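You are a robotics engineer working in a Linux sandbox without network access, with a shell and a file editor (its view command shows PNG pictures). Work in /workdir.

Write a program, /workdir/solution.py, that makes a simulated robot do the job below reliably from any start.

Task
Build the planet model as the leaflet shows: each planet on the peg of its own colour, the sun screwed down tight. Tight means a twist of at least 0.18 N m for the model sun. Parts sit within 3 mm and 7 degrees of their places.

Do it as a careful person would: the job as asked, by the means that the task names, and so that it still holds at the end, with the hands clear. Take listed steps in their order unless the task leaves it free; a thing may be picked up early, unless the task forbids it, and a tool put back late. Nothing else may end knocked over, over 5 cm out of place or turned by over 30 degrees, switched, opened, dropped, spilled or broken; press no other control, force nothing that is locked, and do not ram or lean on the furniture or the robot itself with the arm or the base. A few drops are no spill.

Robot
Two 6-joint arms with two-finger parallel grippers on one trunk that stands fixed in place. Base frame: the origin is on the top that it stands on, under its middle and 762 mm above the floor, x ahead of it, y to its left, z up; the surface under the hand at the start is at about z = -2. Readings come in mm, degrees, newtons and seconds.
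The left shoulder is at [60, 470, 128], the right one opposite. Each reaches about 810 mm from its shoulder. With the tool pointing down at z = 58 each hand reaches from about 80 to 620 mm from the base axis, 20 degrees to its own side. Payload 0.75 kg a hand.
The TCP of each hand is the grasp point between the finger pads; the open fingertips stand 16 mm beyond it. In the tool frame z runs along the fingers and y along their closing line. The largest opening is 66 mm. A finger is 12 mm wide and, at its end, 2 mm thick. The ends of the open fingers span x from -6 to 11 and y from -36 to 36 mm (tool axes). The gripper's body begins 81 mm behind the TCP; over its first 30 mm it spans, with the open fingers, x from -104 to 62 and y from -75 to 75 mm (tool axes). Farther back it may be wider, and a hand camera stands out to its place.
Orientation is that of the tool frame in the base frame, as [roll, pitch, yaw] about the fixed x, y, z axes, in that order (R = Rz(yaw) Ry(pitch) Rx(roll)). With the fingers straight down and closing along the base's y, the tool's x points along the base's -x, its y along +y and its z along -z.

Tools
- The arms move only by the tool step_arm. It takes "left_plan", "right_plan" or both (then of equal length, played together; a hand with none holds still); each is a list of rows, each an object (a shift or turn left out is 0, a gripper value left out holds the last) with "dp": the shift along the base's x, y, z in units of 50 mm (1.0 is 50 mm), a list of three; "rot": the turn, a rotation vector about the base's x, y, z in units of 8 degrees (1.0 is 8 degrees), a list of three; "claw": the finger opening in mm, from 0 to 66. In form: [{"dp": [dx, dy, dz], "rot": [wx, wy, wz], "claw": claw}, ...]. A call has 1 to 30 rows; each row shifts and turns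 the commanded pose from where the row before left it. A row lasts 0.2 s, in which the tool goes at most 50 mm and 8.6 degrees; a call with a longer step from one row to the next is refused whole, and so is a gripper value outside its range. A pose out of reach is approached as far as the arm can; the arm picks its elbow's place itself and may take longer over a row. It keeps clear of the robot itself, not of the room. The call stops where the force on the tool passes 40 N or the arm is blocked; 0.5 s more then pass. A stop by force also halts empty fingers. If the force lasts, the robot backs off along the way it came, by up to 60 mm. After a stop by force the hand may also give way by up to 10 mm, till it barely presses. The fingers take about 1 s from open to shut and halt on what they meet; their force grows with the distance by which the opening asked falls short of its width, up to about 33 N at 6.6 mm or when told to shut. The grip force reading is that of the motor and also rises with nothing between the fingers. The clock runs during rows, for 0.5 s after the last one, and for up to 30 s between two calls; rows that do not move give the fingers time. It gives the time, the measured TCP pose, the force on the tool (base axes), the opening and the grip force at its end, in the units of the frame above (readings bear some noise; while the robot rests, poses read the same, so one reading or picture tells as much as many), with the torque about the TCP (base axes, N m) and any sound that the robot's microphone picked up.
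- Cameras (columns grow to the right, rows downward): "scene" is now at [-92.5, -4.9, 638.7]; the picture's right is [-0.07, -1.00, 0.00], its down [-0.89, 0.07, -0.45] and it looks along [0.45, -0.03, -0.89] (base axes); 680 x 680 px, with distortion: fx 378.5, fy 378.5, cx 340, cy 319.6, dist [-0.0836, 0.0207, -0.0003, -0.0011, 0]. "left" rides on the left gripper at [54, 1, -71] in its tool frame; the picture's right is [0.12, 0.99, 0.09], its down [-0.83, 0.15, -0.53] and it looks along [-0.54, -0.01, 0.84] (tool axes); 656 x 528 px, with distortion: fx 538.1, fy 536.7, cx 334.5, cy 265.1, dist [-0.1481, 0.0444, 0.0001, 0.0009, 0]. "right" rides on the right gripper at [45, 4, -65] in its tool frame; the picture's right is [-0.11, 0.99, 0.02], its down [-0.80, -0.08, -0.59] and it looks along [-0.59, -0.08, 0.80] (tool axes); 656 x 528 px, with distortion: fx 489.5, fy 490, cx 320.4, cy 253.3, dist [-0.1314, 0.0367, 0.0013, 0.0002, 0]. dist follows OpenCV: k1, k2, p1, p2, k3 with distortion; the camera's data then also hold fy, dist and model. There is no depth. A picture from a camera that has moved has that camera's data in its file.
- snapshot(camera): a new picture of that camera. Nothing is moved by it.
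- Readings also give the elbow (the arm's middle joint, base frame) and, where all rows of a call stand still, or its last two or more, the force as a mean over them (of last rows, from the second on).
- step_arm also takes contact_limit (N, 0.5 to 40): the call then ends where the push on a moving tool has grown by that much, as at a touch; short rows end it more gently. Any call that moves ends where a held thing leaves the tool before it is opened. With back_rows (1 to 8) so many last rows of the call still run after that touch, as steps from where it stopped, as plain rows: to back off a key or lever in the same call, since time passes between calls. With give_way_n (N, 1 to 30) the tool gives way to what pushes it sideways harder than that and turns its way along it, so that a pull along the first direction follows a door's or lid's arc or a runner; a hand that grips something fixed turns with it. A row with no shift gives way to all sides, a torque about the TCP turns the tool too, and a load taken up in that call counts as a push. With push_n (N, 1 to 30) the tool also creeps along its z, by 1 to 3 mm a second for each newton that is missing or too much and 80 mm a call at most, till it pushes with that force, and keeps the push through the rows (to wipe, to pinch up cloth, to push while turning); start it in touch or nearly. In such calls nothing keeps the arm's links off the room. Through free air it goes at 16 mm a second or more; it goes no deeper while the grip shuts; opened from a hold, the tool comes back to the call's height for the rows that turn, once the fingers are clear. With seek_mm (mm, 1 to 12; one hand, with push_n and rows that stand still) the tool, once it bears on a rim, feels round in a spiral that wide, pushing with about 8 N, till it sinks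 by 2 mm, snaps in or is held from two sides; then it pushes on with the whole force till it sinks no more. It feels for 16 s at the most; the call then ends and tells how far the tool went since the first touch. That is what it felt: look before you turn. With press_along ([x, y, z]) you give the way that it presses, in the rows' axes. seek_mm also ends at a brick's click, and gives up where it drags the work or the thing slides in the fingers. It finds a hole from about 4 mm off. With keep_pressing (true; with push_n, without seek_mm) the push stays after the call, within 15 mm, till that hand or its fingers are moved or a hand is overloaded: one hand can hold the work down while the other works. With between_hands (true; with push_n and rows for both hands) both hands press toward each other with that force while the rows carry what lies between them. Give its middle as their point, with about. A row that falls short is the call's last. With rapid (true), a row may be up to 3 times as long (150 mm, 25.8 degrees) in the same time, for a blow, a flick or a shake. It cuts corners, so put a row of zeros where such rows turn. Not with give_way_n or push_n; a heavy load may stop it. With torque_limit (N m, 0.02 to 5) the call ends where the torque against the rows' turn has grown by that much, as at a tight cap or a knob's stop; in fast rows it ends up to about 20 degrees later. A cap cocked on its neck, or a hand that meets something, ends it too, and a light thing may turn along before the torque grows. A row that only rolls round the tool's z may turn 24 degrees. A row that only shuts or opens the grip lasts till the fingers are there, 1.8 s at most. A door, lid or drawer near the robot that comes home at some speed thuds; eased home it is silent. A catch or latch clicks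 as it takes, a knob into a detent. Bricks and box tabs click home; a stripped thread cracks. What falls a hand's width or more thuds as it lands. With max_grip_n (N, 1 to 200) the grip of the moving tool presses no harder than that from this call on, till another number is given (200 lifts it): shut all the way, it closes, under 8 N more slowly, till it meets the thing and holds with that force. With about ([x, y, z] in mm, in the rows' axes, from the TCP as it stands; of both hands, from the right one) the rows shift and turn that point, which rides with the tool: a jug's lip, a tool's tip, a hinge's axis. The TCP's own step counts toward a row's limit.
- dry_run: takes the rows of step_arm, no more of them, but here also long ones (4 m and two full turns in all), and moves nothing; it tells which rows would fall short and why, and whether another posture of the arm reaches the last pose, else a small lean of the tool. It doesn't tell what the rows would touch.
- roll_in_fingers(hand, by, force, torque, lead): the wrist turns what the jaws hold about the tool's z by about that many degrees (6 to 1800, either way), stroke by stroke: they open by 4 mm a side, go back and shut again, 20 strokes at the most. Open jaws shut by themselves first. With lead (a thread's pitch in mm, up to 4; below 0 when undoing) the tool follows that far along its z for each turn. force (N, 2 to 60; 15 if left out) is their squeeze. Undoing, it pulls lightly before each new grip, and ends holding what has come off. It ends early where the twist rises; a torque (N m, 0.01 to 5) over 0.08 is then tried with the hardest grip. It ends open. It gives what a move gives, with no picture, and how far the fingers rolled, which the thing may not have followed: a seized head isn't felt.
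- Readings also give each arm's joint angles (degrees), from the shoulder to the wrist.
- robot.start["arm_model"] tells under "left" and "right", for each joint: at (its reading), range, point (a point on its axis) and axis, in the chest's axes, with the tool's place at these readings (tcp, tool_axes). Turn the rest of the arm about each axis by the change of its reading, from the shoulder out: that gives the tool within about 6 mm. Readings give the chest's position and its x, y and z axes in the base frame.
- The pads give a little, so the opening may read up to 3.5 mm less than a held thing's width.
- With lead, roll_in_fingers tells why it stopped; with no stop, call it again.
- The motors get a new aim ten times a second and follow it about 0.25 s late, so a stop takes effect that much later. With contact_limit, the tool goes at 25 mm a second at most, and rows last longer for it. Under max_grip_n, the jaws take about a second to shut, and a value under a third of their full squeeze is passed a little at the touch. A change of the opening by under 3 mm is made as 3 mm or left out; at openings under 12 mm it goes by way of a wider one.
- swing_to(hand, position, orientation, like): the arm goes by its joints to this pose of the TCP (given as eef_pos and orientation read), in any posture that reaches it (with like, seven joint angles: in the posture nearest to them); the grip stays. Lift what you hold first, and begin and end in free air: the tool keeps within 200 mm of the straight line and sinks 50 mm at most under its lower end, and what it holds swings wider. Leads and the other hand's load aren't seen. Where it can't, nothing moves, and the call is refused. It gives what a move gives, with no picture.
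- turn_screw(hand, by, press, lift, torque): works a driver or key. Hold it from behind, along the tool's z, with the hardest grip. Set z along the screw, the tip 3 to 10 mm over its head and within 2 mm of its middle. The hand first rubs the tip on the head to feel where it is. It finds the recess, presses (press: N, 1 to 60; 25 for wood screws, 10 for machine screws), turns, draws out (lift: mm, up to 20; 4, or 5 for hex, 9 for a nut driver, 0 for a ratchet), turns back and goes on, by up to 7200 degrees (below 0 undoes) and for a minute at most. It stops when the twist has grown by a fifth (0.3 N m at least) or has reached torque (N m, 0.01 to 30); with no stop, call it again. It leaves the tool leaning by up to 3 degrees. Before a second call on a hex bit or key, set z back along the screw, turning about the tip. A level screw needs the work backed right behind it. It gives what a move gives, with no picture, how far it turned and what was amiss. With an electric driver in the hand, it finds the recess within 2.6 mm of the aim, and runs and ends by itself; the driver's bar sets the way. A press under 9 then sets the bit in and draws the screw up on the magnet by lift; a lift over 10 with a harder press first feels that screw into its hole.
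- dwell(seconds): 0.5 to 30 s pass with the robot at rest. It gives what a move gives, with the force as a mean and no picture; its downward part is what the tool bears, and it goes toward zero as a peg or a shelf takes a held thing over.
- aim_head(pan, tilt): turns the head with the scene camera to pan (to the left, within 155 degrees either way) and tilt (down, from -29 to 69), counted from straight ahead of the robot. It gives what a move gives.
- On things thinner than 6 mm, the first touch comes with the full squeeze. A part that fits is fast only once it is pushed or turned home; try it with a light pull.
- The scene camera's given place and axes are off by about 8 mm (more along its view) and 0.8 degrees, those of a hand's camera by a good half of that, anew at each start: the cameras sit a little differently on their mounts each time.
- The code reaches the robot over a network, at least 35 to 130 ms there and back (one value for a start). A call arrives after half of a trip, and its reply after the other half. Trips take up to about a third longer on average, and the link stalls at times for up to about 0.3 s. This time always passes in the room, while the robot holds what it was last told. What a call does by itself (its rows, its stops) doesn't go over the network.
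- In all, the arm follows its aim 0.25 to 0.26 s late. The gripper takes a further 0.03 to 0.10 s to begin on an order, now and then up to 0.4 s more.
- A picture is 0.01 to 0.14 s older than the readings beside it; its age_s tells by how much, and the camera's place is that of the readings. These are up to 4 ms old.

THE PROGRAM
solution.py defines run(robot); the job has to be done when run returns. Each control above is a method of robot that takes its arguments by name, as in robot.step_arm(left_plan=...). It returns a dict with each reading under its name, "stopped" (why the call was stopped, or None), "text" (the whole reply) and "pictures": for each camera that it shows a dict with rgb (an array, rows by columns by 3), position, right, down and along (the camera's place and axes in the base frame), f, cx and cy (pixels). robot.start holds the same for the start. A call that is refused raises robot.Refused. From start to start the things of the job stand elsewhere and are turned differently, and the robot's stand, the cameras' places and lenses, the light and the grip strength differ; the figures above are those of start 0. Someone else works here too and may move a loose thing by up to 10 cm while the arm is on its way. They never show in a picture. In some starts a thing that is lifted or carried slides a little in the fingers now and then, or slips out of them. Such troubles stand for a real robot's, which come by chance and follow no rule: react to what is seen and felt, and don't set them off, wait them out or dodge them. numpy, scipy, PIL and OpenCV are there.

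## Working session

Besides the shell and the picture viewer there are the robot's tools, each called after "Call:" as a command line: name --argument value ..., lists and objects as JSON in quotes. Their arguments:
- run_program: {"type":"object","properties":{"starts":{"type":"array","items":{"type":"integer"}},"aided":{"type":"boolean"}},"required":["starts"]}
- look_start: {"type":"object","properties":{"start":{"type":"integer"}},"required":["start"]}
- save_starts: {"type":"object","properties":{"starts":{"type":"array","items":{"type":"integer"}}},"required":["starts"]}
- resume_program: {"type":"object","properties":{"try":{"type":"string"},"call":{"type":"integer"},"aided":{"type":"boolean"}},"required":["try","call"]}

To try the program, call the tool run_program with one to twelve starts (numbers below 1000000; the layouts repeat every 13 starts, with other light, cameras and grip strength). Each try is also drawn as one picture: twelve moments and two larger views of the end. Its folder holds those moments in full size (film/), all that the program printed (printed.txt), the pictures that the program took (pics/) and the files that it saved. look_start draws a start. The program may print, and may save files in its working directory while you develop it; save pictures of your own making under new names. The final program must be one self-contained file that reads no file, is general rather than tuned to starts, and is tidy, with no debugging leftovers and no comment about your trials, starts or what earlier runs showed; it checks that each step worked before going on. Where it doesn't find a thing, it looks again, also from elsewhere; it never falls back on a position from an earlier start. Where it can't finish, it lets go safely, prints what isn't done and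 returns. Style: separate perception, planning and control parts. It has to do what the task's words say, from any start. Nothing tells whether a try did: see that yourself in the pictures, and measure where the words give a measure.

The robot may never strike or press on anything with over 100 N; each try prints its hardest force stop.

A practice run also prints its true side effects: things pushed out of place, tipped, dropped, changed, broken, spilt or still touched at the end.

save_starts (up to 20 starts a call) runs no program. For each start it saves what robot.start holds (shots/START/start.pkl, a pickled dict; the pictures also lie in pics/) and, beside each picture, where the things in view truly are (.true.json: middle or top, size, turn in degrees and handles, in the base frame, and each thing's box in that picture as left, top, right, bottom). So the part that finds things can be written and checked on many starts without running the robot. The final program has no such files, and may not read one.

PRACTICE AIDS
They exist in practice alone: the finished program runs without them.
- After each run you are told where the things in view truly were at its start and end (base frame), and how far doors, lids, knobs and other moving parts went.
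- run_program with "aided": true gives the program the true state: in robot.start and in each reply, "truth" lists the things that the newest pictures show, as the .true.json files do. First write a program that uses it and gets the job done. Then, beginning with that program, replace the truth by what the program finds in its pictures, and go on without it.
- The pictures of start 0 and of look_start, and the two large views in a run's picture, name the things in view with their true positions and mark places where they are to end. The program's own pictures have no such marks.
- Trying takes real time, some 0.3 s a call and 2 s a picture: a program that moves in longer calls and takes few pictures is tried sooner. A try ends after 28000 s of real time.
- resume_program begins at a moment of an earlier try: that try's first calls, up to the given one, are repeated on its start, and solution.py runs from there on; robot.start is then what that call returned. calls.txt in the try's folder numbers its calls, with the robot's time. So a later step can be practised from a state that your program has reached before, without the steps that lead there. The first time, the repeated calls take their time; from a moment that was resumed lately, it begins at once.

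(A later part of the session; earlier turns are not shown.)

```bash
cd /workdir; ls; ls dev dev/src runs; wc -l dev/src/*.py dev/*.py; cat dev/src/a_head.py dev/src/b_kit.py
```

```text
dev
pics
runs
shots
solution.py
start0
dev:
ba.py
d.sh
dims.py
e1.py
e2.py
e3.py
e4.py
e5.py
e6.py
fits.py
harness.py
j1.py
k1.py
kin.py
lag.py
lag2.py
ld.py
mont.py
small.py
src
tmpkit.py
vis.py
xlib.py

dev/src:
a_head.py
b_kit.py
c_view.py
d_plan.py
e_hand.py

runs:
002_start11
003_start0
004_start0
004_start5
004_start7
005_start13
005_start19
006_start14
006_start15
007_start7
008_start7
009_start7
010_start0
010_start1
010_start10
010_start11
010_start12
010_start2
010_start3
010_start4
010_start5
010_start6
010_start8
010_start9
011_start16
011_start20
011_start27
011_start32
012_start5
013_start5
  175 dev/src/a_head.py
  202 dev/src/b_kit.py
  319 dev/src/c_view.py
  102 dev/src/d_plan.py
  140 dev/src/e_hand.py
   22 dev/ba.py
   63 dev/dims.py
   28 dev/e1.py
   21 dev/e2.py
   16 dev/e3.py
   35 dev/e4.py
   15 dev/e5.py
    9 dev/e6.py
    8 dev/fits.py
   30 dev/harness.py
  132 dev/j1.py
   41 dev/k1.py
   27 dev/kin.py
   35 dev/lag.py
   24 dev/lag2.py
   34 dev/ld.py
   13 dev/mont.py
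   32 dev/small.py
    6 dev/tmpkit.py
   71 dev/vis.py
   37 dev/xlib.py
 1637 total
"""Builds the planet model: four orbit arms on the post, the sun screwed down, eight planets, the ring.

The file has five parts: geometry, the kit's shapes, perception, planning and control.
Lengths are in mm; poses are 4 x 4 matrices in the robot's base frame unless said otherwise.
"""
import itertools
from dataclasses import dataclass, field

import cv2
import numpy as np
from scipy.optimize import least_squares, linear_sum_assignment
from scipy.spatial.transform import Rotation


# ======================================================================================
# Geometry and kinematics
# ======================================================================================

UP = np.array([0.0, 0.0, 1.0])


def rot_x(a):
    c, s = np.cos(a), np.sin(a)
    return np.array([[1, 0, 0], [0, c, -s], [0, s, c]])


def rot_y(a):
    c, s = np.cos(a), np.sin(a)
    return np.array([[c, 0, s], [0, 1, 0], [-s, 0, c]])


def rot_z(a):
    c, s = np.cos(a), np.sin(a)
    return np.array([[c, -s, 0], [s, c, 0], [0, 0, 1]])


def rot_of(vector):
    return cv2.Rodrigues(np.array(vector, float))[0]


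def vector_of(rot):
    return Rotation.from_matrix(rot).as_rotvec()


def unit(v):
    v = np.asarray(v, float)
    return v / np.maximum(np.linalg.norm(v, axis=-1, keepdims=True), 1e-12)


def wrap(angle, period=2 * np.pi):
    return (angle + period / 2) % period - period / 2


def pose(position=(0, 0, 0), rot=None):
    result = np.eye(4)
    result[:3, 3] = position
    if rot is not None:
        result[:3, :3] = rot
    return result


def inverse(T):
    return pose(-T[:3, :3].T @ T[:3, 3], T[:3, :3].T)


def carry(T, points):
    return np.asarray(points, float) @ T[:3, :3].T + T[:3, 3]


def shifted(T, shift):
    return pose(T[:3, 3] + shift, T[:3, :3])


def raised(T, height):
    return shifted(T, UP * height)


def nudged(T, twist):
    """T shifted by twist[:3] and turned about its own origin by twist[3:], both in the outer axes."""
    return pose(T[:3, 3] + twist[:3], rot_of(twist[3:]) @ T[:3, :3])


def twist_between(A, B):
    return np.r_[B[:3, 3] - A[:3, 3], vector_of(B[:3, :3] @ A[:3, :3].T)]


def yaw_of(T):
    return np.arctan2(T[1, 0] - T[0, 1], T[0, 0] + T[1, 1])


def tilt_of(T):
    """The angle in degrees between the z axis of T and the vertical."""
    return np.degrees(np.arccos(np.clip(T[2, 2], -1, 1)))


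def levelled(T):
    return pose(T[:3, 3], rot_z(yaw_of(T)))


def turn_onto(a, b):
    """The shortest turn that takes the unit vector a to the unit vector b."""
    axis = np.cross(a, b)
    return rot_of(unit(axis) * np.arctan2(np.linalg.norm(axis), a @ b))


def tool_rot(heading, pitch=0.0, roll=0.0):
    """Fingers down, the camera behind them looking along heading; pitch swings the tips ahead (degrees)."""
    heading, pitch, roll = np.radians([heading, pitch, roll])
    return rot_z(heading) @ rot_y(-pitch) @ rot_x(roll) @ np.diag([-1.0, 1.0, -1.0])


class Chain:
    """The six joints of one arm. Angles are in radians."""

    UPPER_ARM = np.array([59.55, 0.0, 300.0])
    FOREARM = 300.0
    HAND = 199.8
    FLANGE = np.array([[0.0, 0.0, 1.0], [0.0, 1.0, 0.0], [-1.0, 0.0, 0.0]])

    def __init__(self, description, chest):
        self.shoulder = np.round(np.asarray(chest, float) + description['point'][1])
        self.sense = np.sign(description['axis'][0][2])
        self.limits = np.radians(np.delete(description['range'], 2, axis=0))

    def links(self, q):
        """The tool's pose, the joints' axes and a point on each axis."""
        waist = rot_z(self.sense * q[0])
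        upper = waist @ rot_y(q[1])
        fore = upper @ rot_y(q[2] - np.pi / 2)
        hand = fore @ rot_x(self.sense * q[3]) @ rot_y(q[4])
        elbow = self.shoulder + upper @ self.UPPER_ARM
        wrist = elbow + fore[:, 0] * self.FOREARM
        tool = pose(wrist + hand[:, 0] * self.HAND, hand @ rot_x(self.sense * q[5]) @ self.FLANGE)
        axes = [self.sense * UP, waist[:, 1], waist[:, 1], self.sense * fore[:, 0], hand[:, 1],
                self.sense * hand[:, 0]]
        return tool, np.array(axes), np.array([self.shoulder, self.shoulder, elbow, wrist, wrist, wrist])

    def forward(self, q):
        return self.links(q)[0]

    def jacobian(self, q, point):
        _, axes, points = self.links(q)
        return np.vstack([np.cross(axes, point - points).T, axes.T])

    def backward(self, tool, spare=3.0):
        """The joint angles for a tool pose, or None where it is out of reach or near a joint's end."""
        to_wrist = tool[:3, 3] - tool[:3, 2] * self.HAND - self.shoulder
        upper, span = np.linalg.norm(self.UPPER_ARM), np.linalg.norm(to_wrist)
        if not 120 < span < upper + self.FOREARM - spare:
            return None
        crook = np.arctan2(self.UPPER_ARM[0], self.UPPER_ARM[2])
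        azimuth = np.arctan2(to_wrist[1], to_wrist[0])
        at_shoulder = np.arccos((upper ** 2 + span ** 2 - self.FOREARM ** 2) / (2 * upper * span))
        at_elbow = np.arccos((upper ** 2 + self.FOREARM ** 2 - span ** 2) / (2 * upper * self.FOREARM))
        q1 = np.arccos(to_wrist[2] / span) - at_shoulder - crook
        q2 = np.pi - at_elbow + crook
        W = (rot_z(azimuth) @ rot_y(q1 + q2 - np.pi / 2)).T @ tool[:3, :3] @ self.FLANGE.T
        q = np.array([self.sense * azimuth, q1, q2, self.sense * np.arctan2(W[1, 0], -W[2, 0]),
                      np.arccos(np.clip(W[0, 0], -1, 1)), self.sense * np.arctan2(W[0, 1], W[0, 2])])
        margin = np.radians(spare)
        inside = np.all((q > self.limits[:, 0] + margin) & (q < self.limits[:, 1] - margin))
        return q if inside and q[4] > np.radians(8) else None

    def gravity(self, q):
        """The torque (N m) that the arm's own weight roughly puts on each joint."""
        tool, axes, points = self.links(q)
        masses = ((0.8, 0.3 * points[1] + 0.7 * points[2], 2), (0.75, (points[2] + points[3]) / 2, 3),
                  (0.9, tool[:3, 3] - 110 * tool[:3, 2], 6))
        torque = np.zeros(6)
        for mass, centre, count in masses:
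            lever = (centre - points[:count]) * mass * 9.81e-3
            torque[:count] += lever[:, 0] * axes[:count, 1] - lever[:, 1] * axes[:count, 0]
        return torque


# ======================================================================================
# Shapes: the gripper, the kit and the leaflet's plan
# ======================================================================================

FINGER_TIP = 16.5


def finger_section(z, side, opening, margin=0.0):
    """The four corners of a finger's cross-section at z, in the tool's axes."""
    back = min(FINGER_TIP - z, 63.5)
    xs = (-1.5 - 0.16 * back - margin, 8.5 + 0.33 * back + margin)
    ys = (opening / 2 - margin, opening / 2 + 1.6 + 0.27 * back + margin)
    return np.array([(x, side * y, z) for x in xs for y in ys])


def slab_span(origin, direction, half):
    """Where lines enter and leave the slabs from -half to half."""
    direction = np.where(np.abs(direction) < 1e-9, 1e-9, direction)
    a, b = (-half - origin) / direction, (half - origin) / direction
    return np.minimum(a, b), np.maximum(a, b)


def round_span(origin, direction, radius):
    """Where lines enter and leave a circle or ball round zero; an empty span where they miss it."""
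    a = np.maximum((direction ** 2).sum(axis=1), 1e-12)
    b = (origin * direction).sum(axis=1) / a
    square = b * b - ((origin ** 2).sum(axis=1) - radius ** 2) / a
    root = np.where(square > 0, np.sqrt(np.abs(square)), -1.0)
    return -b - root, -b + root


def segment(a, b, spacing):
    count = int(np.clip(np.linalg.norm(b - a) / spacing, 2, 20))
    return a + np.outer((np.arange(count) + 0.5) / count, b - a), np.tile(unit(b - a), (count, 1))


def circle(centre, u, v, count):
    angles = (np.arange(count) + 0.5) * 2 * np.pi / count
    cos, sin = np.cos(angles)[:, None], np.sin(angles)[:, None]
    return centre + cos * u + sin * v, unit(cos * v - sin * u)


def joined(pieces):
    return tuple(np.vstack(part) for part in zip(*pieces)) if pieces else (np.zeros((0, 3)), np.zeros((0, 3)))


class Block:
    """An upright box; with no height it is a square drawn on a face."""

    def __init__(self, x, length, width, bottom, top, yaw=0.0):
        self.place = pose([x, 0, (bottom + top) / 2], rot_z(yaw))
        self.half = np.array([length, width, top - bottom]) / 2

    def outline(self, eye):
        eye = carry(inverse(self.place), eye)
        pieces = []
        for axis, a, b in itertools.product(range(3), (-1, 1), (-1, 1)):
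            signs = np.roll([0, a, b], axis)
            flat = self.half[2] == 0
            if (signs[2] > 0 if flat else np.any(signs * eye > self.half)):
                reach = np.eye(3)[axis] * self.half
                pieces.append(segment(signs * self.half - reach, signs * self.half + reach, 1.5))
        points, along = joined(pieces)
        return carry(self.place, points), along @ self.place[:3, :3].T

    def span(self, origin, direction, margin):
        enter, leave = slab_span(carry(inverse(self.place), origin), direction @ self.place[:3, :3],
                                 np.maximum(self.half + margin, 0))
        return enter.max(axis=1), leave.min(axis=1)

    def distance(self, points):
        beyond = np.abs(carry(inverse(self.place), points)) - self.half
        return np.linalg.norm(np.maximum(beyond, 0), axis=1) + np.minimum(beyond.max(axis=1), 0)


class Drum:
    """An upright cylinder; rims tells which of its lower and upper edges show as lines."""

    def __init__(self, x, radius, bottom, top, rims=(True, True)):
        self.centre = np.array([x, 0, (bottom + top) / 2])
        self.radius, self.half, self.rims = radius, (top - bottom) / 2, rims

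    def outline(self, eye):
        count = int(np.clip(4 * self.radius, 12, 90))
        u, v = np.eye(3)[:2] * self.radius
        pieces = [circle(self.centre + side * self.half * UP, u, v, count)
                  for side, drawn in zip((-1, 1), self.rims) if drawn]
        away = (eye - self.centre)[:2]
        if self.half > 0 and np.linalg.norm(away) > self.radius:
            spread = np.arccos(self.radius / np.linalg.norm(away))
            for angle in np.arctan2(away[1], away[0]) + np.array([-spread, spread]):
                middle = self.centre + rot_z(angle) @ u
                pieces.append(segment(middle - self.half * UP, middle + self.half * UP, 0.8))
        return joined(pieces)

    def span(self, origin, direction, margin):
        origin = origin - self.centre
        low, high = slab_span(origin[:, 2], direction[:, 2], max(self.half + margin, 0))
        enter, leave = round_span(origin[:, :2], direction[:, :2], self.radius + margin)
        return np.maximum(low, enter), np.minimum(high, leave)

    def distance(self, points):
        local = points - self.centre
        beyond = np.c_[np.linalg.norm(local[:, :2], axis=1) - self.radius, np.abs(local[:, 2]) - self.half]
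        return np.linalg.norm(np.maximum(beyond, 0), axis=1) + np.minimum(beyond.max(axis=1), 0)


class Ball:
    """A sphere round its part's origin."""

    def __init__(self, radius):
        self.radius = radius

    def outline(self, eye):
        share = min(self.radius / np.linalg.norm(eye), 0.99)
        u = unit(np.cross(eye, [0.3, 0.9, 0.1]))
        v = np.cross(unit(eye), u)
        size = self.radius * np.sqrt(1 - share ** 2)
        return circle(eye * share ** 2, u * size, v * size, 100)

    def span(self, origin, direction, margin):
        return round_span(origin, direction, self.radius + margin)

    def distance(self, points):
        return np.linalg.norm(points, axis=1) - self.radius


def hidden_by(shape, eye, points, margin):
    """Which points the shape, grown by margin, hides from the eye."""
    hidden = np.zeros(len(points), bool)
    for solid in shape:
        enter, leave = solid.span(points, eye - points, margin)
        hidden |= (leave > enter + 1e-9) & (leave > 0) & (enter < 1)
    return hidden


# Each planet's radius, the way from its centre to the foot of its stem, and its peg's distance from the post.
PLANETS = {'mercury': (8.9, 20.2, 40.0), 'venus': (10.9, 22.0, 50.0), 'earth': (11.4, 22.5, 56.0),
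           'mars': (9.9, 21.0, 68.0), 'jupiter': (18.9, 29.7, 76.0), 'saturn': (15.4, 26.2, 92.0),
           'uranus': (13.9, 24.8, 94.0), 'neptune': (13.4, 24.4, 104.0)}
# The arms from the bottom up: the planets of the long and the short end, and where the long end points.
ARMS = {'white': ('neptune', 'uranus', 0), 'orange': ('saturn', 'jupiter', 270),
        'pink': ('mars', 'earth', 45), 'purple': ('venus', 'mercury', 135)}
LEAFLET_ORDER = (*ARMS, 'sun', *PLANETS, 'ring')


@dataclass
class Part:
    name: str
    kind: str
    shape: list
    width: float                # between the fingers
    carrier: str = None         # the part that it sits on
    seat: np.ndarray = None     # its pose on the carrier
    travel: float = 0.0         # how far it slides on
    foot: float = 0.0           # how far its underside lies below its origin
    hub_turn: float = 0.0       # of an arm's square hub against its bar


class Kit:
    """The parts of the model at one scale."""

    def __init__(self, scale):
        self.scale = s = scale
        quarter = np.array([50.14 + 1.73j, 51.06 + 32.9j, 33.32 + 23.25j, 10.99 + 30.51j])
        spots = np.concatenate([quarter * 1j ** k for k in range(4)])
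        self.stars = np.c_[spots.real, spots.imag, np.full(16, 16.0)] * s
        self.parts = {}

        def drum(x, radius, bottom, top, rims=(True, True)):
            return Drum(x * s, radius * s, bottom * s, top * s, rims)

        def block(x, length, width, bottom, top, yaw=0.0):
            return Block(x * s, length * s, width * s, bottom * s, top * s, yaw)

        def add(name, kind, shape, width, carrier=None, at=(0, 0, 0), yaw=0.0, travel=0.0, foot=0.0, hub_turn=0.0):
            self.parts[name] = Part(name, kind, shape, width * s, carrier, pose(np.multiply(at, s), rot_z(yaw)),
                                    travel * s, foot * s, hub_turn)

        upper, lower = (False, True), (True, False)
        add('base', 'base', [drum(0, 75, 0, 11.7), drum(0, 71.1, 11.7, 16, upper), drum(0, 16, 16, 20),
                             block(0, 8, 8, 20, 65), drum(0, 2.9, 65, 79, (False, False))], 8)
        for level, (name, (far, near, bearing)) in enumerate(ARMS.items()):
            ends = {far: PLANETS[far][2], near: -PLANETS[near][2]}
            turn = np.radians(bearing % 90)
            shape = [block(0, 24, 24, 0, 11.8, turn), block(0, 8.7, 8.7, 11.8, 11.8, turn),
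                     block((ends[far] + ends[near]) / 2, ends[far] - ends[near], 10.2, 0, 6.2)]
            for x in ends.values():
                shape += [drum(x, 7.5, 0, 11.8), drum(x, 2.85, 11.8, 20.5, lower)]
            height = 20 + 12 * level
            add(name, 'arm', shape, 24, 'base', (0, 0, height), np.radians(bearing), 82 - height, hub_turn=turn)
            for planet, x in ends.items():
                radius, foot, _ = PLANETS[planet]
                shape = [Ball(radius * s), drum(0, 6.8, -foot, 0, lower)]
                if planet == 'saturn':
                    radius = 18.6
                    shape.append(drum(0, radius, -5.2, -3.8))
                add(planet, 'planet', shape, 2 * radius, name, (x, 0, 12 + foot), travel=10, foot=foot)
        add('sun', 'sun', [Ball(23.9 * s), drum(0, 8.7, -46, 0, lower)], 48, 'base', (0, 0, 114), travel=14, foot=46)
        add('ring', 'ring', [drum(0, 27, 0, 6), drum(0, 16.1, 6, 6, upper)], 54, 'saturn', (0, 0, -3.8), travel=19)
```

```bash
cd /workdir; cat dev/src/c_view.py
```

```text
# ======================================================================================
# Perception
# ======================================================================================

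class View:
    """One picture with the pose of its camera."""

    def __init__(self, picture, camera=None, tool=None, opening=None):
        self.rgb = np.asarray(picture['rgb'], np.uint8)
        self.matrix = np.array([[picture['f'], 0, picture['cx']],
                                [0, picture.get('fy', picture['f']), picture['cy']], [0, 0, 1.0]])
        self.distortion = np.array(picture.get('dist', np.zeros(5)), float)
        self.camera = stated_pose(picture) if camera is None else camera
        self.tool = tool
        lab = cv2.cvtColor(self.rgb.astype(np.float32) / 255, cv2.COLOR_RGB2Lab)
        self.features = cv2.GaussianBlur(lab * np.float32([1.0, 1.3, 1.3]), (0, 0), 0.9)
        self.free = np.ones(self.rgb.shape[:2], np.uint8)
        if tool is not None:
            self._mask_fingers(opening)

    @property
    def eye(self):
        return self.camera[:3, 3]

    def _mask_fingers(self, opening):
        for side in (-1, 1):
            sections = [finger_section(z, side, opening, 0.7) for z in np.linspace(FINGER_TIP + 0.7, -50, 12)]
            for near, far in zip(sections, sections[1:]):
                corners = self.project(carry(self.tool, np.vstack([near, far])))
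                cv2.fillConvexPoly(self.free, cv2.convexHull(np.round(corners).astype(np.int32)), 0)
        self.free = cv2.erode(self.free, np.ones((5, 5), np.uint8))

    def project(self, points):
        local = (np.atleast_2d(points) - self.eye) @ self.camera[:3, :3]
        x, y = (local[:, :2] / np.maximum(local[:, 2:], 1.0)).T
        k1, k2, p1, p2, k3 = self.distortion
        r2 = np.minimum(x * x + y * y, 3.0)
        radial = 1 + r2 * (k1 + r2 * (k2 + r2 * k3))
        bent = np.c_[x * radial + 2 * p1 * x * y + p2 * (r2 + 2 * x * x),
                     y * radial + 2 * p2 * x * y + p1 * (r2 + 2 * y * y)]
        pixels = bent * np.diag(self.matrix)[:2] + self.matrix[:2, 2]
        pixels[local[:, 2] < 1.0] = -1e4
        return np.clip(pixels, -1e4, 1e4)

    def rays(self, pixels):
        flat = cv2.undistortPointsIter(np.array(pixels, float).reshape(-1, 1, 2), self.matrix, self.distortion,
                                       None, None, (cv2.TERM_CRITERIA_COUNT, 20, 0)).reshape(-1, 2)
        return unit(np.c_[flat, np.ones(len(flat))] @ self.camera[:3, :3].T)

    def on_plane(self, pixels, height):
        rays = self.rays(pixels)
        return self.eye + rays * ((height - self.eye[2]) / np.minimum(rays[:, 2:], -0.02))

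    def shows(self, pixels, border=3):
        """Which pixels lie in the picture and off the fingers."""
        rows, columns = self.free.shape
        u, v = np.round(pixels).astype(int).T
        inside = (u >= border) & (v >= border) & (u < columns - border) & (v < rows - border)
        return inside & (self.free[np.clip(v, 0, rows - 1), np.clip(u, 0, columns - 1)] > 0)

    def sample(self, image, pixels):
        """The image's values at an array of pixels with two leading axes."""
        pixels = np.asarray(pixels, np.float32)
        return cv2.remap(image, pixels[..., 0], pixels[..., 1], cv2.INTER_LINEAR, borderMode=cv2.BORDER_REPLICATE)

    def pixel_rates(self, points, origin):
        """How the points' pixels change with a twist about origin: an array of n x 2 x 6."""
        here = self.project(points)
        by_shift = np.stack([(self.project(points + 0.01 * axis) - here) / 0.01 for axis in np.eye(3)], axis=2)
        return np.concatenate([by_shift, np.cross((points - origin)[:, None, :], by_shift)], axis=2)


def stated_pose(picture):
    u, _, v = np.linalg.svd(np.c_[picture['right'], picture['down'], picture['along']])
    return pose(picture['position'], u @ v)


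# ---- The stars on the base -----------------------------------------------------------

def blueness(rgb):
    red, _, blue = np.moveaxis(cv2.GaussianBlur(rgb.astype(np.float32), (0, 0), 0.8), 2, 0)
    return (blue - red) / (blue + red + 10)


def star_spots(view):
    """Light spots wholly surrounded by something bluer, as rows of column, row and area.

    Glare bleaches the base, so several levels of blueness are tried.
    """
    tint = blueness(view.rgb)
    rows, columns = tint.shape
    taken = np.zeros(tint.shape, bool)
    spots = []
    for level in (0.12, 0.2, 0.04, -0.04, -0.12):
        blue = tint > level
        _, labels, boxes, _ = cv2.connectedComponentsWithStats((~blue).astype(np.uint8))
        for index in np.flatnonzero((boxes[:, 4] >= 8) & (boxes[:, 4] <= 9000)):
            left, top, width, height, _ = boxes[index]
            if min(left, top, columns - left - width, rows - top - height) < 4:
                continue
            window = np.s_[top - 4:top + height + 4, left - 4:left + width + 4]
            spot = (labels[window] == index).astype(np.uint8)
            near = cv2.dilate(spot, np.ones((5, 5))) > 0
            around = (cv2.dilate(spot, np.ones((9, 9))) > 0) & ~near & blue[window]
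            if taken[window][spot > 0].any() or not around.any():
                continue
            red = view.rgb[window][..., 0].astype(float)
            dark, light = np.median(red[around]), np.percentile(red[spot > 0], 90)
            if light < 1.25 * dark + 20:
                continue
            weight = np.clip(((red - dark) / (light - dark) - 0.25) / 0.5, 0, 1) * near
            v, u = np.mgrid[window]
            spots.append((np.average(u, weights=weight), np.average(v, weights=weight), weight.sum()))
            taken[window] |= weight > 0.5
    return np.array(spots).reshape(-1, 3)


def match_stars(view, spots, stars, table, yaw):
    """A rough level pose of the base that lays its stars on the spots, or None."""
    if len(spots) < 5:
        return None
    seen = view.on_plane(spots[np.argsort(-spots[:, 2])[:40], :2], table + stars[0, 2]) @ [1, 1j, 0]
    known = stars @ [1, 1j, 0]
    pairs = [(i, j) for i, j in itertools.combinations(range(min(len(seen), 18)), 2)
             if 25 < abs(seen[i] - seen[j]) < 135]
    if not pairs:
        return None
    i, j, a, b = np.array([pair + (a, b) for pair in pairs for a, b in itertools.permutations(range(16), 2)]).T
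    turn = (seen[j] - seen[i]) / (known[b] - known[a])
    shift = seen[i] - turn * known[a]
    likely = (np.abs(np.abs(turn) - 1) < 0.17) & (np.abs(wrap(np.angle(turn) - yaw)) <= np.pi / 4 + 0.02)
    if not likely.any():
        return None
    turn, shift = turn[likely], shift[likely]
    misses = np.abs((turn[:, None] * known + shift[:, None])[:, :, None] - seen).min(axis=2)
    scores = np.exp(-(misses / 3) ** 2).sum(axis=1)
    best = scores.argmax()
    if scores[best] < 4.4:
        return None
    guess = turn[best] * known + shift[best]
    pixels = view.project(np.c_[guess.real, guess.imag, table + stars[:, 2]])
    return pose([shift[best].real, shift[best].imag, table], rot_z(np.angle(turn[best]))), pixels, misses[best] < 4


def locate_by_stars(view, kit, former, doubt):
    """The base's pose and the number of stars that agree with it, or None.

    The base is level and as high as in its former pose; doubt gives how far (mm, radians) the view may belie
    that. Its pattern repeats every quarter turn, so the turn nearest to the former one is given.
    """
    spots = star_spots(view)
    rough = match_stars(view, spots, kit.stars, former[2, 3], yaw_of(former))
    if rough is None:
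        return None
    start, pixels, used = rough
    prior = np.diag(1 / np.array([1e3, 1e3, doubt[0], doubt[1], doubt[1], 10.0]) ** 2)
    T = start
    for tolerance in (None, None, None, 6.0, 3.0, 1.5, 1.0, 0.7, 0.7):
        points = carry(T, kit.stars)
        expected = view.project(points)
        if tolerance is not None:
            pixels = expected
        distances = np.linalg.norm(pixels[:, None] - spots[None, :, :2], axis=2)
        weight = used * 1.0 if tolerance is None else 1 / (1 + (distances.min(axis=1) / tolerance) ** 4) ** 2
        miss = (spots[distances.argmin(axis=1), :2] - expected).ravel()
        rates = view.pixel_rates(points, T[:3, 3]).reshape(-1, 6)
        weighted = rates.T * np.repeat(weight, 2) / 0.15 ** 2
        T = nudged(T, np.linalg.solve(weighted @ rates + prior, weighted @ miss + prior @ twist_between(T, start)))
    agreeing = int((distances.min(axis=1) < 0.8).sum())
    return (T, agreeing) if agreeing >= 5 else None


# ---- Calibration of a hand and its camera --------------------------------------------

class Calibration:
    """Relates an arm's joint readings to where its tool and camera truly are."""

    SPREAD = np.r_[np.radians([0.7, 1.0, 1.0, 2.5, 2.5, 2.5]),    # joint offsets
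                   np.radians([0.05, 0.2, 0.15, 0.15]),           # sag of joints 2 to 5, per N m
                   4.0, 4.0, 5.0, np.radians([0.3, 0.3, 0.3])]    # the camera on its bracket

    def __init__(self, chain, stated_mount, values=None):
        self.chain = chain
        self.stated_mount = stated_mount
        self.values = np.zeros(len(self.SPREAD)) if values is None else values
        self.mount = nudged(stated_mount, self.values[10:])
        self.shift = np.zeros(3)

    def error(self, q):
        return self.values[:6] + np.r_[0, self.values[6:10], 0] * self.chain.gravity(q)

    def tool(self, q):
        return shifted(self.chain.forward(q + self.error(q)), self.shift)

    def camera(self, q):
        return self.tool(q) @ self.mount

    def readings_for(self, tool, spare=3.0):
        """The joint readings at which the tool truly has this pose, or None if it can't."""
        true = self.chain.backward(shifted(tool, -self.shift), 0.5)
        if true is None:
            return None
        q = true - self.error(true - self.error(true))
        check = self.chain.backward(self.chain.forward(q), spare)
        return q if check is not None and np.allclose(check, q, atol=1e-3) else None


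def fit_calibration(calibration, sightings, scale_spread):
    """Fits a calibration to sightings (joint readings, pose of the base in the camera) of the resting base.

    Gives the calibration, the base's pose, the factor on the kit's size and each sighting's miss in mm.
    """
    first = levelled(calibration.camera(sightings[-1][0]) @ sightings[-1][1])
    spread = np.r_[Calibration.SPREAD, 50.0, 50.0, 30.0, 1.0, scale_spread]
    noise = np.r_[0.35, 0.35, 0.35, np.radians([0.1, 0.1, 0.1])]

    def unpack(x):
        x = x * spread
        return (Calibration(calibration.chain, calibration.stated_mount, x[:16]),
                nudged(first, np.r_[x[16:19], 0, 0, x[19]]), 1 + x[20])

    def misses(x):
        trial, base, factor = unpack(x)
        return np.array([twist_between(base, trial.camera(q) @ pose(seen[:3, 3] * factor, seen[:3, :3]))
                         for q, seen in sightings])

    best = least_squares(lambda x: np.r_[(misses(x) / noise).ravel(), x], np.zeros(len(spread)), method='lm').x
    return *unpack(best), np.linalg.norm(misses(best) / noise * noise[0], axis=1)


# ---- Fitting a shape to the edges in pictures ----------------------------------------

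@dataclass
class Fit:
    pose: np.ndarray
    support: float          # the share of the visible outline that lies on an edge
    count: int              # how many outline points were visible
    spread: np.ndarray      # the standard deviation of the twist


def visible_outline(view, shape, T, others):
    """The shape's outline as far as the view shows it: points, their pixels and the pixels' normals."""
    eye = carry(inverse(T), view.eye)
    local, along = (np.vstack(part) for part in zip(*(solid.outline(eye) for solid in shape)))
    points = carry(T, local)
    pixels = view.project(points)
    step = view.project(carry(T, local + 0.05 * along)) - pixels
    keep = view.shows(pixels) & ~hidden_by(shape, eye, local, -0.15)
    for other, place in others:
        back = inverse(place)
        keep &= ~hidden_by(other, carry(back, view.eye), carry(back, points), 0.5)
    return points[keep], pixels[keep], unit(np.c_[step[:, 1], -step[:, 0]])[keep]


def edge_offsets(view, pixels, normals, reach):
    """For each pixel, the way along its normal to the likeliest edge, and how clear that edge is (0 to 1)."""
    steps = np.arange(-np.ceil(reach) - 2, np.ceil(reach) + 2.1, 0.5)
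    line = pixels[:, None] + steps[:, None] * normals[:, None]
    aside = 1.2 * normals[:, None, ::-1] * [1, -1]
    profile = sum(view.sample(view.features, line + k * aside) for k in (-1, 0, 1)) / 3
    slope = np.linalg.norm(profile[:, 2:] - profile[:, :-2], axis=2)
    before, here, after = slope[:, :-2], slope[:, 1:-1], slope[:, 2:]
    clearness = here ** 2 / (here ** 2 + 1.5 ** 2) * ((here >= before) & (here > after))
    merit = clearness * here ** 0.3 * np.exp(-(steps[2:-2] / reach) ** 2)
    pick = np.arange(len(pixels)), merit.argmax(axis=1)
    bend = np.minimum(before[pick] - 2 * here[pick] + after[pick], -1e-6)
    return steps[2:-2][pick[1]] + np.clip(0.25 * (before[pick] - after[pick]) / bend, -0.5, 0.5), clearness[pick]


def slide_onto_edges(view, shape, T, others, reach):
    """T moved across the line of sight, by up to reach mm, to where the outline meets most edges."""
    points, pixels, normals = visible_outline(view, shape, T, others)
    if len(points) < 12:
        return T
    thin = slice(None, None, max(1, len(points) // 150))
    middle = points.mean(axis=0)
    distance = np.linalg.norm(middle - view.eye)
    span = reach * view.matrix[0, 0] / distance
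    steps = np.arange(-np.ceil(span / 1.5), np.ceil(span / 1.5) + 1) * 1.5
    shifts = np.array([s for s in itertools.product(steps, steps) if np.hypot(*s) <= span + 1.5])[:30000]
    soft = cv2.GaussianBlur(view.features, (0, 0), 1.0)
    where = pixels[thin] + shifts[:, None]
    slope = sum(view.sample(cv2.Sobel(soft, -1, 1 - k, k) / 8, where) * normals[thin, k, None] for k in (0, 1))
    strength = np.linalg.norm(slope, axis=2)
    best = shifts[(strength / (strength + 1.5)).mean(axis=1).argmax()]
    return shifted(T, view.eye + view.rays(view.project(middle) + best)[0] * distance - middle)


def trust(shifts, turns, axes=np.eye(3)):
    """The information matrix of a pose that is in doubt by so many mm along and degrees about the given axes."""
    spread = np.r_[np.broadcast_to(shifts, 3), np.radians(np.broadcast_to(turns, 3))]
    both = np.kron(np.eye(2), axes)
    return both @ np.diag(spread ** -2.0) @ both.T


def fit_shape(views, shape, start, prior, others=(), search=0.0, first_reach=5.0):
    """Refines a shape's pose on the views' edges.

    prior is the trust in start. others are (shape, pose) pairs that may hide it. search (mm) first looks
    that far round in the last view.
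    """
    T = slide_onto_edges(views[-1], shape, start, others, search) if search else start
    for reach in (first_reach, first_reach, 4.0, 3.0, 2.5, 2.0, 1.5, 1.5):
        information, pull = prior.copy(), prior @ twist_between(T, start)
        hits = []
        for view in views:
            points, pixels, normals = visible_outline(view, shape, T, others)
            if not len(points):
                continue
            offsets, clearness = edge_offsets(view, pixels, normals, reach)
            rates = np.einsum('nk,nkj->nj', normals, view.pixel_rates(points, T[:3, 3]))
            weighted = rates.T * clearness / (1 + (offsets / (0.5 * reach)) ** 2) ** 2
            information += weighted @ rates
            pull += weighted @ offsets
            hits.extend((np.abs(offsets) < 1.2) & (clearness > 0.3))
        T = nudged(T, np.linalg.solve(information, pull))
    return Fit(T, float(np.mean(hits)) if hits else 0.0, len(hits), np.sqrt(np.diag(np.linalg.inv(information))))
```

```bash
cd /workdir; cat dev/src/d_plan.py dev/src/e_hand.py
```

```text
# ======================================================================================
# Planning
# ======================================================================================

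def grid(*ranges):
    return np.array(list(itertools.product(*(np.linspace(*spec) for spec in ranges))))


HAND_BODY = np.vstack([grid((34, 66, 4), (-18, 18, 4), (-81, -54, 3)),
                       grid((-30, 40, 5), (-75, 75, 11), (-105, -81, 2)),
                       grid((-104, -30, 6), (-30, 30, 5), (-105, -81, 2))])


def hand_points(opening):
    """Points on the surface of the gripper and its camera, in the tool's axes."""
    mix = np.array([[1, 0, 0, 0], [0, 1, 0, 0], [0, 0, 1, 0], [0, 0, 0, 1], [.5, 0, .5, 0], [0, .5, 0, .5]])
    fingers = [mix @ finger_section(z, side, opening) for z in np.linspace(FINGER_TIP, -72, 13) for side in (-1, 1)]
    return np.vstack([*fingers, HAND_BODY])


def clearance(tool, opening, bodies, floor):
    """The smallest gap between the hand and the bodies, given as (shape, pose) pairs, or the floor."""
    points = carry(tool, hand_points(opening))
    gaps = [points[:, 2].min() - floor]
    for shape, place in bodies:
        local = carry(inverse(place), points)
        gaps += [solid.distance(local).min() for solid in shape]
    return min(gaps)


def awkwardness(hand, tool, opening, bodies, floor, rise):
    """How unfit a tool pose is for work: infinite where the hand can't be there and rise mm above."""
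    q = hand.calibration.readings_for(tool, 6)
    if q is None or not hand.reaches(raised(tool, rise), 6):
        return np.inf
    gap = clearance(tool, opening, bodies, floor)
    stretch = np.linalg.norm(tool[:3, 3] - tool[:3, 2] * Chain.HAND - hand.chain.shoulder)
    ahead = carry(tool, HAND_BODY)[:, 0].max()
    return (max(7 - gap, 0) ** 2 / 4 + (max(stretch - 550, 0) / 20) ** 2 + (max(ahead - 440, 0) / 25) ** 2
            + (q[3] / 0.9) ** 2 + (q[5] / 2.5) ** 2 + (max(0.6 - q[4], 0) / 0.2) ** 2)


def grip_on(part, at, heading, pitch):
    """The tool pose that takes an upright part."""
    rot = tool_rot(heading, pitch)
    if part.kind in ('planet', 'sun'):
        return pose(at[:3, 3] - rot @ [4.5, 0, 3.0], rot)
    rot = turn_onto(UP, at[:3, 2]) @ rot
    tip = {'arm': 2.5, 'ring': -1.5, 'base': 36.0}[part.kind] + 5 * np.sin(np.radians(abs(pitch)))
    return pose(carry(at, [0, 0, tip]) - rot @ [3.5 + 3 * np.sin(np.radians(pitch)), 0, FINGER_TIP], rot)


def headings_for(part, at):
    if part.kind in ('arm', 'base'):
        step = 90 if part.hub_turn or part.kind == 'base' else 180
        return np.degrees(yaw_of(at) + part.hub_turn) + np.arange(0, 360, step)
    return np.arange(0, 360, 15)


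PITCHES = {'base': {0: 0, 15: 0.5, 30: 2}, 'arm': {0: 0, 10: 0.2, 20: 0.8, 30: 2, -12: 1}, 'sun': {0: 0},
           'planet': {28: 0, 20: 1, 36: 0.5}, 'ring': {0: 0, 12: 0.3, 24: 1.5}}


def opening_for(part):
    return min(part.width + 16, 66)


def plan_transfer(hand, part, at, goal, bodies, table):
    """The heading for taking the part, the heading for setting it down, and the pitch for both."""
    options = []
    for pitch, penalty in PITCHES[part.kind].items():
        takes = [(awkwardness(hand, grip_on(part, at, h, pitch), opening_for(part), bodies, table, 40), h)
                 for h in headings_for(part, at)]
        sets = [(awkwardness(hand, grip_on(part, goal, h, pitch), part.width + 8, bodies, table, part.travel + 15), h)
                for h in headings_for(part, goal)]
        pairs = zip(takes, sets) if part.kind in ('arm', 'base') else [(min(takes), min(sets))]
        options += [(penalty + a[0] + b[0], a[1], b[1], pitch, a[0], b[0]) for a, b in pairs]
    dbg('plan', part.name, np.round(min(options), 1))
    if not np.isfinite(min(options)[0]):
        raise Trouble(f'the {hand.side} hand has no way to take the {part.name} to its place')
    return min(options)[1:4]


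def stand_off(tool, height):
    """A pose above and behind the given one, from which the camera still looks at the same spot."""
    behind = unit(np.cross(UP, tool[:3, 1]))
    return shifted(tool, height * (UP + 0.6 * behind))


def aimed_at(hand, target, heading, pitch, roll, distance):
    """A reachable pose from which the camera sees the target; heading counts from the arm's own direction."""
    away = target - hand.chain.shoulder
    mount = hand.calibration.mount
    for k in range(14):
        rot = tool_rot(np.degrees(np.arctan2(away[1], away[0])) + heading * max(1 - k / 10, 0), pitch + 3 * k, roll)
        tool = pose(target - rot @ (mount[:3, 2] * distance + mount[:3, 3]) - rot[:, 0] * [15, 15, 0], rot)
        tool[2, 3] = max(tool[2, 3], 130)
        if hand.reaches(tool, 12):
            return tool
    return None


# ======================================================================================
# Control
# ======================================================================================

class Trouble(Exception):
    """A step did not work out."""


class Hand:
    """One arm with its gripper and camera. Poses given to it and by it are true ones, as far as calibrated.

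    A joint moves only once its motor's aim leads it by more than its friction allows. The hand keeps track of
    the aim and adds the needed lead to each move.
    """

    FRICTION = np.radians([0.15, 0.28, 0.38, 0.16, 0.15, 0.12])
    FRICTION_PER_LOAD = np.radians([0, 0.074, 0, 0, 0, 0])
    DROOP_PER_LOAD = np.radians([0, 0.15, 0.12, 0, 0, 0])

    def __init__(self, robot, side):
        self.robot, self.side = robot, side
        self.chain = Chain(robot.start['arm_model'][side], robot.start['chest position'])
        self._read(robot.start)
        self.aim = self.q
        picture = robot.start['pictures'].get(side) or robot.snapshot(camera=side)['pictures'][side]
        self.calibration = Calibration(self.chain, inverse(self.chain.forward(self.q)) @ stated_pose(picture))

    def _read(self, reply):
        stated = pose(reply[self.side + '_eef_pos'],
                      Rotation.from_euler('xyz', reply[self.side + '_orientation'], degrees=True).as_matrix())
        q = np.radians(np.delete(reply[self.side + '_joint angles'], 2))
        noise = np.r_[0.1, 0.1, 0.1, np.radians([0.05, 0.05, 0.05])]
        rates = np.vstack([self.chain.jacobian(q, stated[:3, 3]) / noise[:, None], np.eye(6) / np.radians(0.04)])
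        miss = np.r_[twist_between(self.chain.forward(q), stated) / noise, np.zeros(6)]
        self.q = q + np.linalg.lstsq(rates, miss, rcond=None)[0]
        self.opening = reply[self.side + '_gripper_width']
        self.force = np.array(reply[self.side + '_force'], float)
        self.torque = np.array(reply[self.side + '_ft_torque'], float)
        self.reply = reply

    @property
    def tool(self):
        return self.calibration.tool(self.q)

    def look(self):
        picture = self.robot.snapshot(camera=self.side)['pictures'][self.side]
        return View(picture, self.calibration.camera(self.q), self.tool, self.opening)

    def reaches(self, tool, spare=3.0):
        return self.calibration.readings_for(tool, spare) is not None

    def joints_for(self, tool):
        q = self.calibration.readings_for(tool, 1.5)
        if q is None:
            raise Trouble(f'the {self.side} hand cannot reach {np.round(tool[:3, 3])}')
        return q

    def friction(self, q):
        return self.FRICTION + self.FRICTION_PER_LOAD * np.abs(self.chain.gravity(q))

    def _droop(self, q):
        return self.DROOP_PER_LOAD * self.chain.gravity(q)

    def follow(self, path, claw=None, free=True, **options):
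        """Runs through a list of joint readings, one row each; free says that nothing will hold the tool back."""
        aims, anchor, expected, way = [self.aim], self.q, self.q, np.zeros(6)
        for q in path:
            moving = np.abs(q - anchor) > np.radians(0.08)
            way = np.where(moving, np.sign(q - anchor), way)
            anchor = np.where(moving, q, anchor)
            friction = self.friction(q)
            aims.append(q + way * friction)
            expected = np.clip(expected, aims[-1] - friction, aims[-1] + friction)
        rows = []
        for a, b in itertools.pairwise(self.chain.forward(q - self._droop(q)) for q in aims):
            twist = twist_between(a, b) / np.repeat([50.0, np.radians(8)], 3)
            count = int(max(np.linalg.norm(twist[:3]), np.linalg.norm(twist[3:]))) + 1
            rows += [{'dp': list(twist[:3] / count), 'rot': list(twist[3:] / count)} for _ in range(count)]
        rows.append({})
        if claw is not None:
            rows[0]['claw'] = float(np.clip(claw, 0, 66))
        for first in range(0, len(rows), 30):
            self._read(self.robot.step_arm(**{self.side + '_plan': rows[first:first + 30]}, **options))
            if self.reply['stopped']:
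                self.aim = self.q + self._droop(self.q)
                return False
        surprise = (self.q - expected) * free
        self.aim = aims[-1] + surprise - 0.5 * np.clip(surprise, -0.007, 0.007)
        return True

    def line(self, goal, step=20.0, start=None):
        """Joint readings along the straight way to a pose, step mm or a third as many degrees apart."""
        start = self.tool if start is None else start
        twist = twist_between(start, goal)
        count = int(max(np.linalg.norm(twist[:3]), 3 * np.degrees(np.linalg.norm(twist[3:]))) / step) + 1
        return [self.joints_for(nudged(start, twist * k / count)) for k in range(1, count + 1)]

    def _lifted(self, q, height):
        """The posture with the shoulder turned back till the tool is at least that high."""
        for _ in range(3):
            place = self.calibration.tool(q)[:3, 3]
            q = q - np.eye(6)[1] * max(height - place[2], 0) / np.linalg.norm((place - self.chain.shoulder)[:2])
        return q

    def arc(self, goal, height):
        """Joint readings along a way to a pose that rises to height, swings over evenly and comes down."""
        a, b = self.q, self.joints_for(goal)
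        knots = np.array([a, *(self._lifted(a + (b - a) * k / 8, height) for k in range(9)), b])
        twists = np.array([twist_between(*pair) for pair in itertools.pairwise(map(self.chain.forward, knots))])
        rows = np.maximum(np.linalg.norm(twists[:, :3], axis=1) / 34, np.linalg.norm(twists[:, 3:], axis=1) / 0.125)
        way = np.r_[0, np.cumsum(rows + 1e-6)]
        speeds = np.r_[0.4, np.ones(int(way[-1])), 0.6, 0.25]
        stops = np.cumsum(speeds) / speeds.sum() * way[-1]
        return list(np.array([np.interp(stops, way, joint) for joint in knots.T]).T)

    def move(self, path, claw=None, **options):
        if not self.follow(path, claw, **options):
            raise Trouble(f'the {self.side} hand was stopped: {self.reply["stopped"]}')

    def travel(self, goal, height, claw=None):
        self.move(self.arc(goal, height), claw)

    def slide(self, goal, step=15.0, claw=None, free=True):
        self.move(self.line(goal, step), claw, free=free)

    def settle(self, goal, point=(0, 0, 0), sideways=1.3, upright=2.0, tries=3):
        """Corrects the pose till a point that rides with the tool is that near to where the goal puts it."""
        for _ in range(tries):
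            miss = carry(goal, point) - carry(self.tool, point)
            dbg('   settle', miss)
            if np.linalg.norm(miss[:2]) < sideways and abs(miss[2]) < upright:
                return
            self.move([self.joints_for(goal)])
        dbg('   settle end', carry(goal, point) - carry(self.tool, point))

    def set_fingers(self, opening, **options):
        rows = [{'claw': float(np.clip(opening, 0, 66))}, {}, {}]
        self._read(self.robot.step_arm(**{self.side + '_plan': rows}, **options))
```

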